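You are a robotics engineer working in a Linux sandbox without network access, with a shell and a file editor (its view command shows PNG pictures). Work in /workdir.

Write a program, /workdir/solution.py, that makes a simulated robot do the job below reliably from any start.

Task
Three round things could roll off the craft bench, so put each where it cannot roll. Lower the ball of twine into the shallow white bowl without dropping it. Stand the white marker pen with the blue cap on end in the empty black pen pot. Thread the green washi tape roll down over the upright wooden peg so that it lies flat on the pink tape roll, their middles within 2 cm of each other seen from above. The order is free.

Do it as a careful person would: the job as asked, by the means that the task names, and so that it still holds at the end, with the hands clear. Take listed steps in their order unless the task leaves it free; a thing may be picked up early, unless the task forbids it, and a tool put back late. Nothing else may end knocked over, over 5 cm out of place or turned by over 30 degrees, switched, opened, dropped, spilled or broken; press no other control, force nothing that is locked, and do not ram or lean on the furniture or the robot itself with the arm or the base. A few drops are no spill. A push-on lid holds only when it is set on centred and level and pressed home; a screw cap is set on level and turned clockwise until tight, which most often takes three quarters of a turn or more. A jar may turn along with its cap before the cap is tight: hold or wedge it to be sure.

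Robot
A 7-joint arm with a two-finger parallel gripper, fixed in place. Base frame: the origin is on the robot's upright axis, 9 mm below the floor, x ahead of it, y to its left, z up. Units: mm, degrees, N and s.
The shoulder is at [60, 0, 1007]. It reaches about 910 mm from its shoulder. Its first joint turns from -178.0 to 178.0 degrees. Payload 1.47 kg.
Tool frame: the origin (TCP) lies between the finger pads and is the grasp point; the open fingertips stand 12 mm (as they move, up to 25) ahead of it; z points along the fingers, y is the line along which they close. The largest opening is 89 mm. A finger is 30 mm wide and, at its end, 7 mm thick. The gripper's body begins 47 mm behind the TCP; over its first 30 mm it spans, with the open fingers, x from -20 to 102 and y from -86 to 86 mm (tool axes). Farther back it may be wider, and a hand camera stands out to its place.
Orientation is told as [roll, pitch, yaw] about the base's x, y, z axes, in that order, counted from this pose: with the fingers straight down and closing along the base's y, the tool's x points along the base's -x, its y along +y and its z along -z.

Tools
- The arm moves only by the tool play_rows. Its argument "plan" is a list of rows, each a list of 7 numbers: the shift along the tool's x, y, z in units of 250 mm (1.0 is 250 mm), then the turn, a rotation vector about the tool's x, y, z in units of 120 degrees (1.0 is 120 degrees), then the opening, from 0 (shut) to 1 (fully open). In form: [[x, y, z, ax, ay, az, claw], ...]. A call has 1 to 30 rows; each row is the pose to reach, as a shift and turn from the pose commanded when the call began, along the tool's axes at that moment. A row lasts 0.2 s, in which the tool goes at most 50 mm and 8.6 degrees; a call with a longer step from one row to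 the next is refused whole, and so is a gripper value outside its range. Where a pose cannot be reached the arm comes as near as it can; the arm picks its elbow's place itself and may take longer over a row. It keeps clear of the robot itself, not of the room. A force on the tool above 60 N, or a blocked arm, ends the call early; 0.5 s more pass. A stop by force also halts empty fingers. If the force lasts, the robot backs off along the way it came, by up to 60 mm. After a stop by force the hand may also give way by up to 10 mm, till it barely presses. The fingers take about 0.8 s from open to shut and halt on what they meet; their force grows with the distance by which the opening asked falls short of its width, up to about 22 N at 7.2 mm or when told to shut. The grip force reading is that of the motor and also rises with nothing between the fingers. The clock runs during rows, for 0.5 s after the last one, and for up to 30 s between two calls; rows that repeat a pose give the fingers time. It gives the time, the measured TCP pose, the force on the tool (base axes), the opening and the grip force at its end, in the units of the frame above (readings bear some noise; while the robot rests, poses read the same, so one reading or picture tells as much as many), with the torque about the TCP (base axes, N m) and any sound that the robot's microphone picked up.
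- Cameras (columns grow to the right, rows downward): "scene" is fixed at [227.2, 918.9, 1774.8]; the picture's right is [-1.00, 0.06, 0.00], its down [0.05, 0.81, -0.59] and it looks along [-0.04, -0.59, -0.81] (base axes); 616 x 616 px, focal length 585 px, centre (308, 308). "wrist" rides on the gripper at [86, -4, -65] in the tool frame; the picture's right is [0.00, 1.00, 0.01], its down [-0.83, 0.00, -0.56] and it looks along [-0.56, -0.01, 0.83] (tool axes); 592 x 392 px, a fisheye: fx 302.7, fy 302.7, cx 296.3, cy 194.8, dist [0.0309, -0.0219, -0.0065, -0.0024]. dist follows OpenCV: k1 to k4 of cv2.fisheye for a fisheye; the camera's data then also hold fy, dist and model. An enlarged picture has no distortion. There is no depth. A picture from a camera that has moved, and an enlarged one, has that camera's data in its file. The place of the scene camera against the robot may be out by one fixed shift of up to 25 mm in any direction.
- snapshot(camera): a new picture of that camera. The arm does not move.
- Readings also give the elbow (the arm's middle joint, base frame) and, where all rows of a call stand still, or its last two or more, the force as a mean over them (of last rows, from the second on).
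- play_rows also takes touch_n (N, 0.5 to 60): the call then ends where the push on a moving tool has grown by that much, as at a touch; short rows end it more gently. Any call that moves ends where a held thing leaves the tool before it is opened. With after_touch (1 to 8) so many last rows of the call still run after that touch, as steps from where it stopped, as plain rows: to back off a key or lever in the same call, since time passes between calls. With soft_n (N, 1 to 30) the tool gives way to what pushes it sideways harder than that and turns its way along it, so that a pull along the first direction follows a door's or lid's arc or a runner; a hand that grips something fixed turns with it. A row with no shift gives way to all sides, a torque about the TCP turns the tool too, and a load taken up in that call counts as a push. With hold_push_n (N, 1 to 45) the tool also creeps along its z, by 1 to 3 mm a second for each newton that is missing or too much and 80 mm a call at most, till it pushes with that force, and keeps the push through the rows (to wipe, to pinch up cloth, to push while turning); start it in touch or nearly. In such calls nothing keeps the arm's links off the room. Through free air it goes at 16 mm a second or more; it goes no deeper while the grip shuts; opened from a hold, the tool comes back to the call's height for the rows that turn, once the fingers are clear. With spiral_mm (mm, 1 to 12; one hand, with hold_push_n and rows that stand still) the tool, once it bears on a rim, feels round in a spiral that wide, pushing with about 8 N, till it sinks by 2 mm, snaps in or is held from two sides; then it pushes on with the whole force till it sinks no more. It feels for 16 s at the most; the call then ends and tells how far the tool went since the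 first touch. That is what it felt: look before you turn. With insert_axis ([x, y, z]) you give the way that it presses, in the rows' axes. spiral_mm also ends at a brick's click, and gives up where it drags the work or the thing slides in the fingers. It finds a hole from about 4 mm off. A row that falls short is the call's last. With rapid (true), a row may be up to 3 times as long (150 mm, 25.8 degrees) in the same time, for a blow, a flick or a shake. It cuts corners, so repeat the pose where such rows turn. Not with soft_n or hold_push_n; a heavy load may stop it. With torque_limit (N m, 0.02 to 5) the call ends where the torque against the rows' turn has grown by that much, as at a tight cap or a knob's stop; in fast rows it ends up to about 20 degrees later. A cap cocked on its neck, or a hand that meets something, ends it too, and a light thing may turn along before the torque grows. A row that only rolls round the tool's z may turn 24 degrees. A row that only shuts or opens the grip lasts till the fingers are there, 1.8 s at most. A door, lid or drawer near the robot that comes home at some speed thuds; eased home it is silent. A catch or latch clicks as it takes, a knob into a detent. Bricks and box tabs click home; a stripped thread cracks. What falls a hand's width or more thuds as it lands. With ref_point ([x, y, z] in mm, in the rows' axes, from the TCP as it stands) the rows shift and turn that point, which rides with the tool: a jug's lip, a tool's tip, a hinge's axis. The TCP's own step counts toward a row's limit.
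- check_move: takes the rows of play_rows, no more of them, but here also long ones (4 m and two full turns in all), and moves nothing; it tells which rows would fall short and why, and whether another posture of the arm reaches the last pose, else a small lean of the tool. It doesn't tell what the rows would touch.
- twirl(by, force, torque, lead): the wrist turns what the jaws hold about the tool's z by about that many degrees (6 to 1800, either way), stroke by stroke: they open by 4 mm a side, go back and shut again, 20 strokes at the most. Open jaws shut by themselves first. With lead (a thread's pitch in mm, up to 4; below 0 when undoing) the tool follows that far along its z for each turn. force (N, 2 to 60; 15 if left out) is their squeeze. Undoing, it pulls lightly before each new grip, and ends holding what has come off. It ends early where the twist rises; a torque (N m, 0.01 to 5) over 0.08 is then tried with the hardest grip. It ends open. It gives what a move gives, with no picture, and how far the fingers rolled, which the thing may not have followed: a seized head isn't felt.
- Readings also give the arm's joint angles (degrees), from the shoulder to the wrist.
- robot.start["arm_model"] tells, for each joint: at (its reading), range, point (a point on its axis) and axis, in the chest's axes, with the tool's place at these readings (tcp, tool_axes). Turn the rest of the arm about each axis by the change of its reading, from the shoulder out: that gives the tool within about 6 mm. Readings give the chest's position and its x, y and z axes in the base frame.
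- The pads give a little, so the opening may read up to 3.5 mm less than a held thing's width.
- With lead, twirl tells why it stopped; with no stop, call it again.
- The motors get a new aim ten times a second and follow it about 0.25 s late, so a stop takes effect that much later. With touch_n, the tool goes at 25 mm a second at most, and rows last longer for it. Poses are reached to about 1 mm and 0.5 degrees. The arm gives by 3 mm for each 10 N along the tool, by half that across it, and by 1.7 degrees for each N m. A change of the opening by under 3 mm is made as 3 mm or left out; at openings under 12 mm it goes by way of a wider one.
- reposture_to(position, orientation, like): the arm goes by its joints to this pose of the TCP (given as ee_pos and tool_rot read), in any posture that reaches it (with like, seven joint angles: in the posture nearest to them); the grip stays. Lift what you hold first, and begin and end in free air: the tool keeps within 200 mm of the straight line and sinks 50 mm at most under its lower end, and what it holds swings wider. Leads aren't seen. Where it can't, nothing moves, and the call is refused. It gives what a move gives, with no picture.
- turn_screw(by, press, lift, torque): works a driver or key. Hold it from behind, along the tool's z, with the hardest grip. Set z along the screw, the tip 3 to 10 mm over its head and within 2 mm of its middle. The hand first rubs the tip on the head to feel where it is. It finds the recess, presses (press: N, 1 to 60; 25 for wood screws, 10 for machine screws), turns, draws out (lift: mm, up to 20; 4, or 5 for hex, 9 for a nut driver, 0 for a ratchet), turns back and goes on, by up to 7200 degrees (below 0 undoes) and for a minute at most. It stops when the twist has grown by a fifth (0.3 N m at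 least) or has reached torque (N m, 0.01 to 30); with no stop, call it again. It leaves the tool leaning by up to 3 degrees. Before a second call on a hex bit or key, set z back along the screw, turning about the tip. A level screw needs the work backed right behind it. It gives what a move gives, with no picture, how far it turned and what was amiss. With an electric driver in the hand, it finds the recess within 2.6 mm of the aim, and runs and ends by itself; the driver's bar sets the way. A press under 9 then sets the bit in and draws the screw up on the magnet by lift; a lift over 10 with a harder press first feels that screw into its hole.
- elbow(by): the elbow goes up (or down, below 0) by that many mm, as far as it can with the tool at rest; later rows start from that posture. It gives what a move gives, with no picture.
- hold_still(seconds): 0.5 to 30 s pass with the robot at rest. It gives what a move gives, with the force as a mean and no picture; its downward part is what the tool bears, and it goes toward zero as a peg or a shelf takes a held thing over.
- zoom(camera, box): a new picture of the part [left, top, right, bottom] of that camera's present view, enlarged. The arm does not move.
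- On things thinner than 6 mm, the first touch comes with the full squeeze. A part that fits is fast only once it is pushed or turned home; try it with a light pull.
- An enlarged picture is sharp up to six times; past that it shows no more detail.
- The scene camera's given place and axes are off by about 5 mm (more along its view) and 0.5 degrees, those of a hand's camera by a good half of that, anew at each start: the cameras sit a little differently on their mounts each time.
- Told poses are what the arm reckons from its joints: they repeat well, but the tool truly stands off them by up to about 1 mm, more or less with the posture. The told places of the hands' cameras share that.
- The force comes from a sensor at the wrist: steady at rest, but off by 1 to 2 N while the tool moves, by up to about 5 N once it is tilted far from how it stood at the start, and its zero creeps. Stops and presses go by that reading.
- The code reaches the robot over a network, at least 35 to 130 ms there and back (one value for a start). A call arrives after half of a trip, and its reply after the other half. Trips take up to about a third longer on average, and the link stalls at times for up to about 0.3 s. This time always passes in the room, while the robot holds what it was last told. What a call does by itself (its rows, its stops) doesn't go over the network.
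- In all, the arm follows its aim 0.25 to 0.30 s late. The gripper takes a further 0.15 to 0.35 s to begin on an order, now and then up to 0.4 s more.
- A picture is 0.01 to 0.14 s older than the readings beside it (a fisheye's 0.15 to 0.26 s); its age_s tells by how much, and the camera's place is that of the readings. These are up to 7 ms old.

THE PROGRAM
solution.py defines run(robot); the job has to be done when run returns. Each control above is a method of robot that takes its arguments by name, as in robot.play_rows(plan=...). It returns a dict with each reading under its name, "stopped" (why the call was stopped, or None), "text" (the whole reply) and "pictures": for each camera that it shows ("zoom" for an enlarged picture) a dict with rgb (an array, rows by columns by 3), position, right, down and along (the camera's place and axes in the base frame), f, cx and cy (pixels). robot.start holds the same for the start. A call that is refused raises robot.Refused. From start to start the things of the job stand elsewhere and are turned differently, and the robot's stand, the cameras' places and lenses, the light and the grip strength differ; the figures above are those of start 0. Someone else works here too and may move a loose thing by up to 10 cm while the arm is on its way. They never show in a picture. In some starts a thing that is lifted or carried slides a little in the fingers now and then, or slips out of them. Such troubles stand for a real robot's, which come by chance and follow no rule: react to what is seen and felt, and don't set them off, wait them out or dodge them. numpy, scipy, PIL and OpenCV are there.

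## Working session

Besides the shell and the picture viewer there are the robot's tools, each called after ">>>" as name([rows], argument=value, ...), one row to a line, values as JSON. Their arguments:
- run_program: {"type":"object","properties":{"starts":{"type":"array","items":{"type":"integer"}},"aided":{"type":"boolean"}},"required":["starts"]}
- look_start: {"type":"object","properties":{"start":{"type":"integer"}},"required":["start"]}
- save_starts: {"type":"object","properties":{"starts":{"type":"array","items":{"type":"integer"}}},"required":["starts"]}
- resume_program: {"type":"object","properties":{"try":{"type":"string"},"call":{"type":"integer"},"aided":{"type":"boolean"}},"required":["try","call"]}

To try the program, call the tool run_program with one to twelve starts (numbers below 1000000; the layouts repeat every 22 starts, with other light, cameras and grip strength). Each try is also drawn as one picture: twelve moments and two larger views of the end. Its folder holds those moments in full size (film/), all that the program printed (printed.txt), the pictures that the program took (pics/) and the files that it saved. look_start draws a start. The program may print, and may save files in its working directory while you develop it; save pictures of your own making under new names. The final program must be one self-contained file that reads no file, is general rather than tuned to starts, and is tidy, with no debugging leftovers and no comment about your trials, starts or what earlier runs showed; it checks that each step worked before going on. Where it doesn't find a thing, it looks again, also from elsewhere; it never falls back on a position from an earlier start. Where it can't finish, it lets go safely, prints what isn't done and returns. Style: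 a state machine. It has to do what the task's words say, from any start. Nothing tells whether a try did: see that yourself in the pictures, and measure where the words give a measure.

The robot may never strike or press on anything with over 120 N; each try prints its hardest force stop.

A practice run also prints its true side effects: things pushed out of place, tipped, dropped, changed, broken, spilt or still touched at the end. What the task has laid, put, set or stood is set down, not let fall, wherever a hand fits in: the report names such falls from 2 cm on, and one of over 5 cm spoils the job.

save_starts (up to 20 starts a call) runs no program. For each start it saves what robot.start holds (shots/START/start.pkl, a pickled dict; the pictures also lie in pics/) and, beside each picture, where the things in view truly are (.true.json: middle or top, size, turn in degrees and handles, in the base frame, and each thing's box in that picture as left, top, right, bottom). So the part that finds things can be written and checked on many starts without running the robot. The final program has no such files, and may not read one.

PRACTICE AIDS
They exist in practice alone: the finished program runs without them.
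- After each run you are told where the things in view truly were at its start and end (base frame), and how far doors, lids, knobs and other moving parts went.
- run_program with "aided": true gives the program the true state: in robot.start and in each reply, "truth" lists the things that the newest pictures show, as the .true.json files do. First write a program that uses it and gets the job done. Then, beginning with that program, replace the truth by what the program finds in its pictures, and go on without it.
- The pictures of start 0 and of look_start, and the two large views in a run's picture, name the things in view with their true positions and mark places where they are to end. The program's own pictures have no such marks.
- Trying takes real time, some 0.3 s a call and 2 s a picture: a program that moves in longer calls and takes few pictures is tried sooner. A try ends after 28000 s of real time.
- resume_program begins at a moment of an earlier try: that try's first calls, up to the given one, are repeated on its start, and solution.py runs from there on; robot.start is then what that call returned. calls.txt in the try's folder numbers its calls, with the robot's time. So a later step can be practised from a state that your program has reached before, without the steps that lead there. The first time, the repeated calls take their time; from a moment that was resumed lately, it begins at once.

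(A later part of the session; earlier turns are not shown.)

View /workdir/runs/037_start714200/film.png

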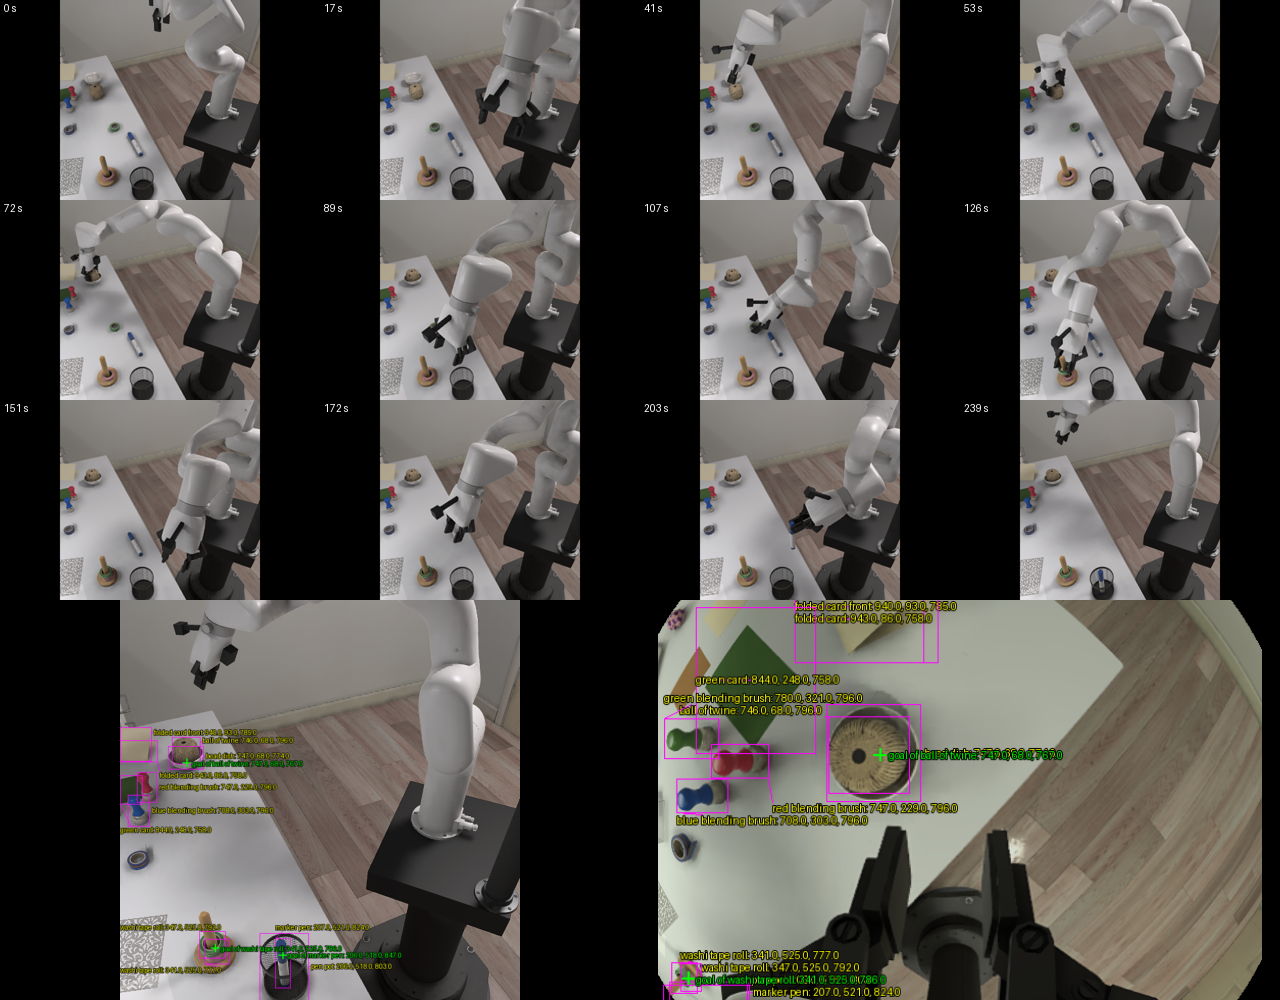

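```bash
cd /workdir/runs/037_start714200 && sed -n 118,155p calls.txt | cut -c1-200; ls pics | sed -n 1,200p | grep -v zoom | head; python3 - <<'E'
from PIL import Image, ImageDraw
names=['142','145','150','159','162','165','168','173']
W=400
im=Image.new('RGB',(W*4,W*2))
for i,n in enumerate(names):
    p=Image.open(f'pics/{n}_zoom.png').convert('RGB'); p.thumbnail((W,W))
    ImageDraw.Draw(p).text((4,4),n,fill=(255,0,0))
    im.paste(p,((i%4)*W,(i//4)*W))
im.save('/workdir/view/touch_714200.png')
E
```

```text
118 154.9 s hold_still
119 155.0 s zoom
120 156.2 s reposture_to
121 157.3 s hold_still
122 157.3 s zoom
123 159.0 s play_rows
124 160.9 s reposture_to
125 162.3 s play_rows
126 162.4 s zoom
127 162.5 s check_move
128 163.6 s play_rows
129 166.2 s play_rows
130 167.6 s play_rows
131 169.1 s play_rows
132 171.8 s reposture_to
133 172.8 s hold_still
134 172.9 s zoom
135 174.1 s reposture_to
136 175.2 s hold_still
137 175.2 s zoom
138 177.3 s reposture_to
139 178.4 s hold_still
140 178.4 s zoom
141 179.7 s reposture_to
142 180.7 s hold_still
143 180.8 s zoom
144 182.3 s play_rows
145 184.1 s reposture_to
146 186.2 s play_rows
147 186.3 s zoom
148 186.4 s check_move
149 187.6 s play_rows
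150 190.4 s play_rows
151 190.4 s zoom
152 192.2 s play_rows
153 194.2 s play_rows
154 196.0 s play_rows
155 196.0 s zoom
000_scene.json
000_scene.png
000_wrist.json
000_wrist.png
```

View /workdir/view/touch_714200.png

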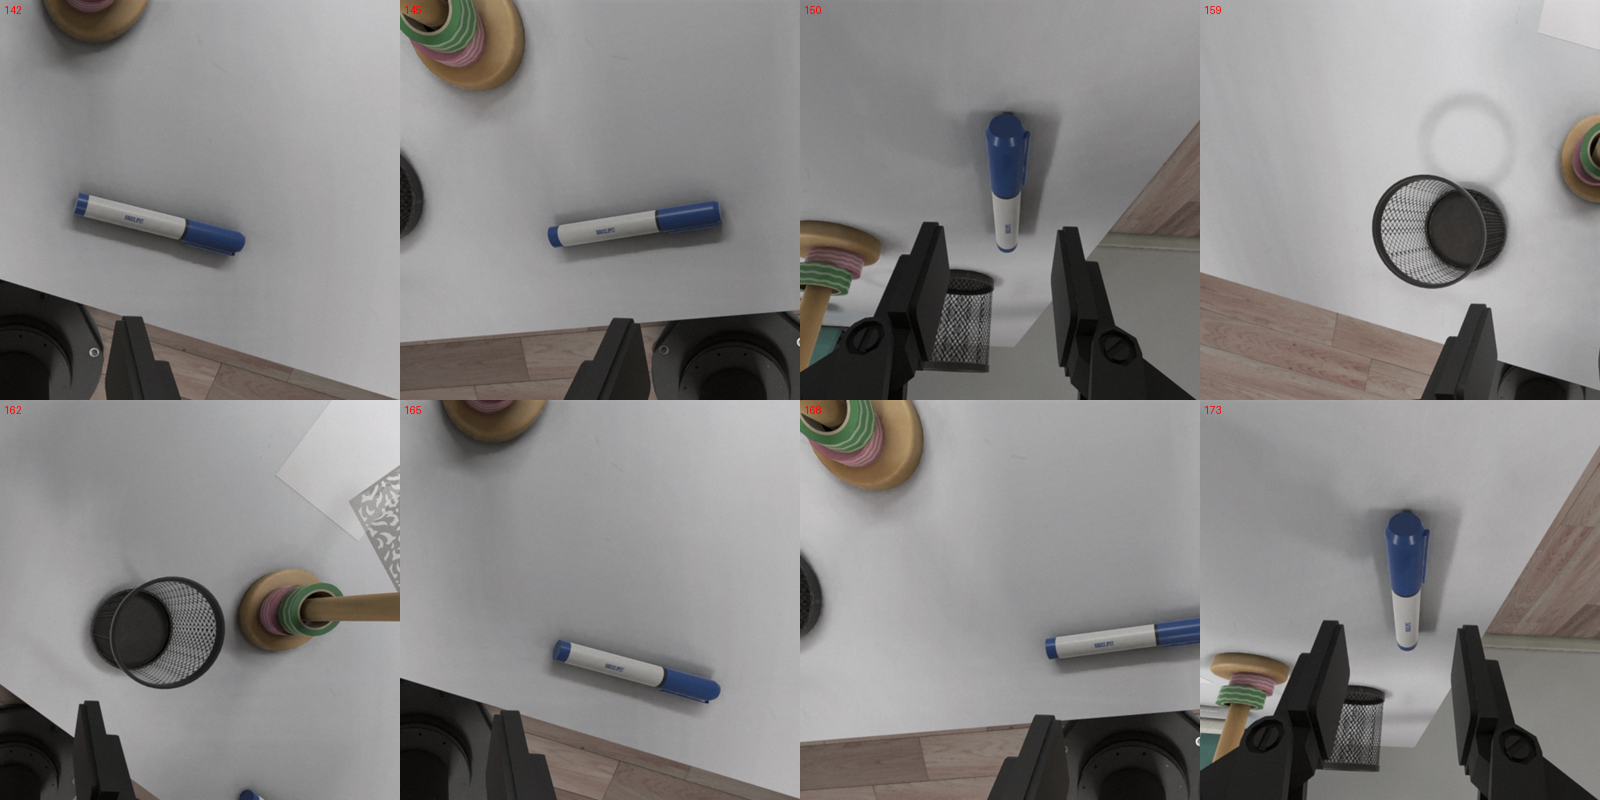

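```bash
cd /workdir && cmp solution.py runs/037_start721291/solution.py && cmp solution.py runs/036_start700018/solution.py && echo same; ls runs/036_start700018/film; python3 - <<'E'
from PIL import Image, ImageDraw
import glob
runs=[('036_start700018',(0,8,9)),('036_start708122',(0,3,4)),('036_start709135',(0,3,4)),('037_start713187',(0,2,3)),('037_start719265',(0,3,4)),('037_start721291',(0,3,4))]
W=300
im=Image.new('RGB',(W*6,W*3))
for i,(r,ks) in enumerate(runs):
    fs=sorted(glob.glob(f'runs/{r}/film/*'))
    for j,k in enumerate(ks):
        p=Image.open(fs[k]).convert('RGB'); p.thumbnail((W,W))
        ImageDraw.Draw(p).text((4,4),r[-6:]+' '+fs[k].split('/')[-1],fill=(255,0,0))
        im.paste(p,(i*W,j*W))
im.save('view/moved_final.png')
E
```

```text
same
00_0s.png
01_17s.png
02_42s.png
03_62s.png
04_80s.png
05_98s.png
06_109s.png
07_133s.png
08_158s.png
09_189s.png
10_224s.png
11_251s.png
```

View /workdir/view/moved_final.png

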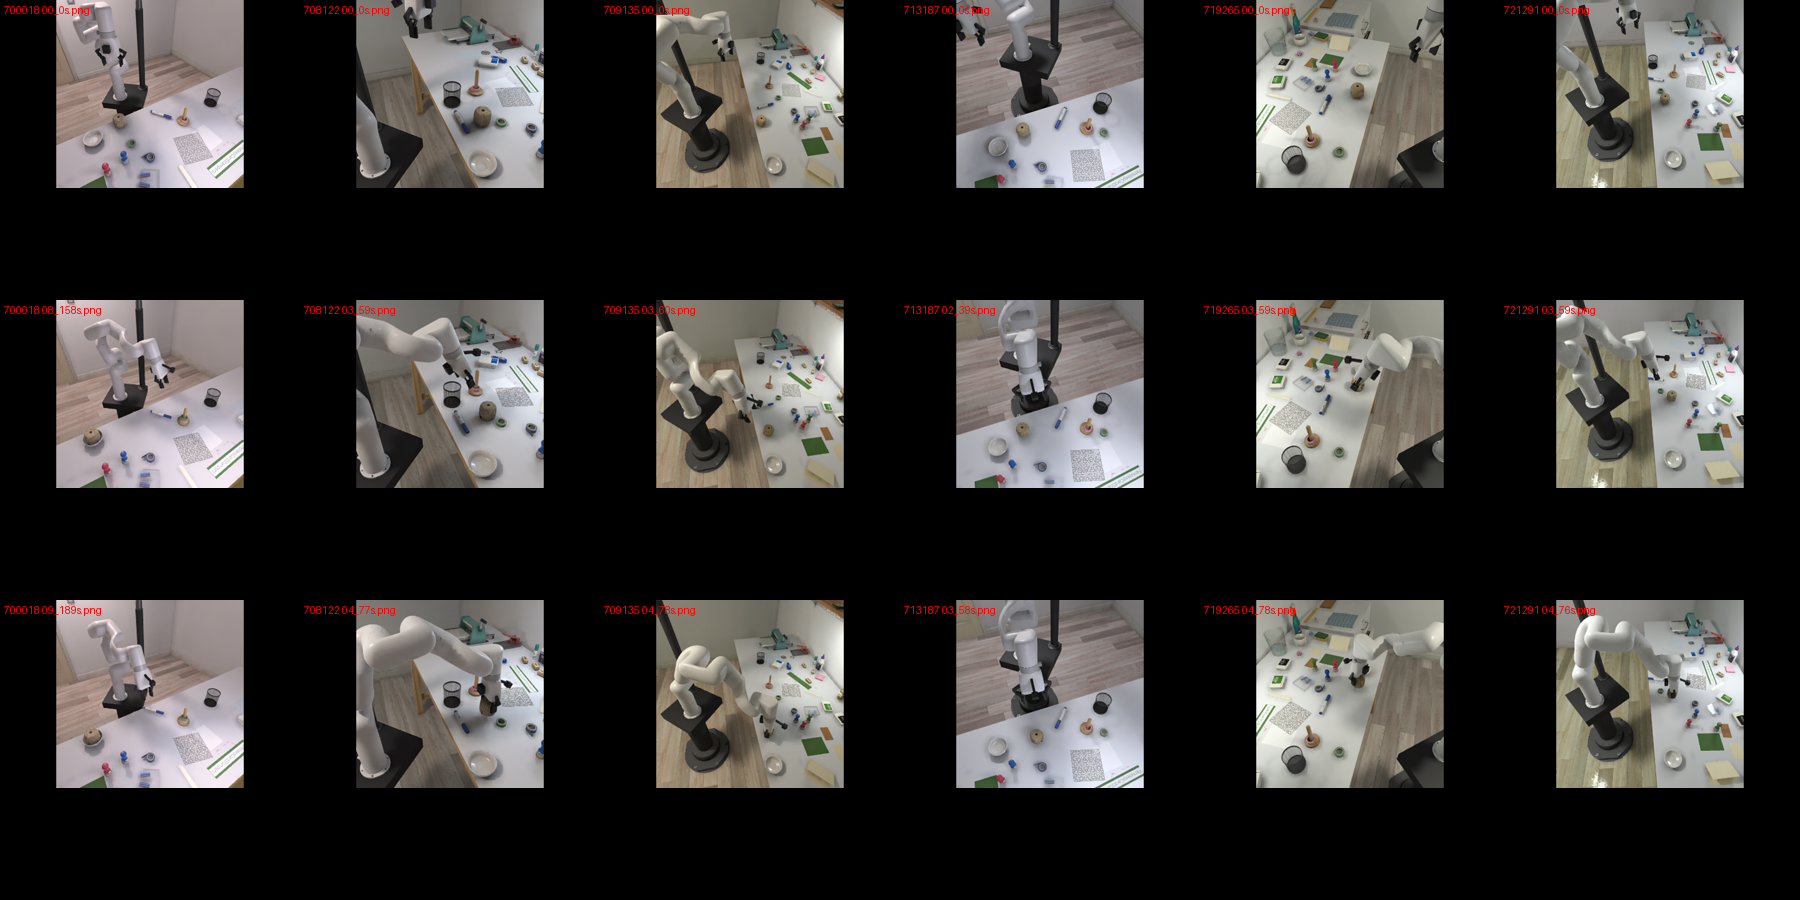

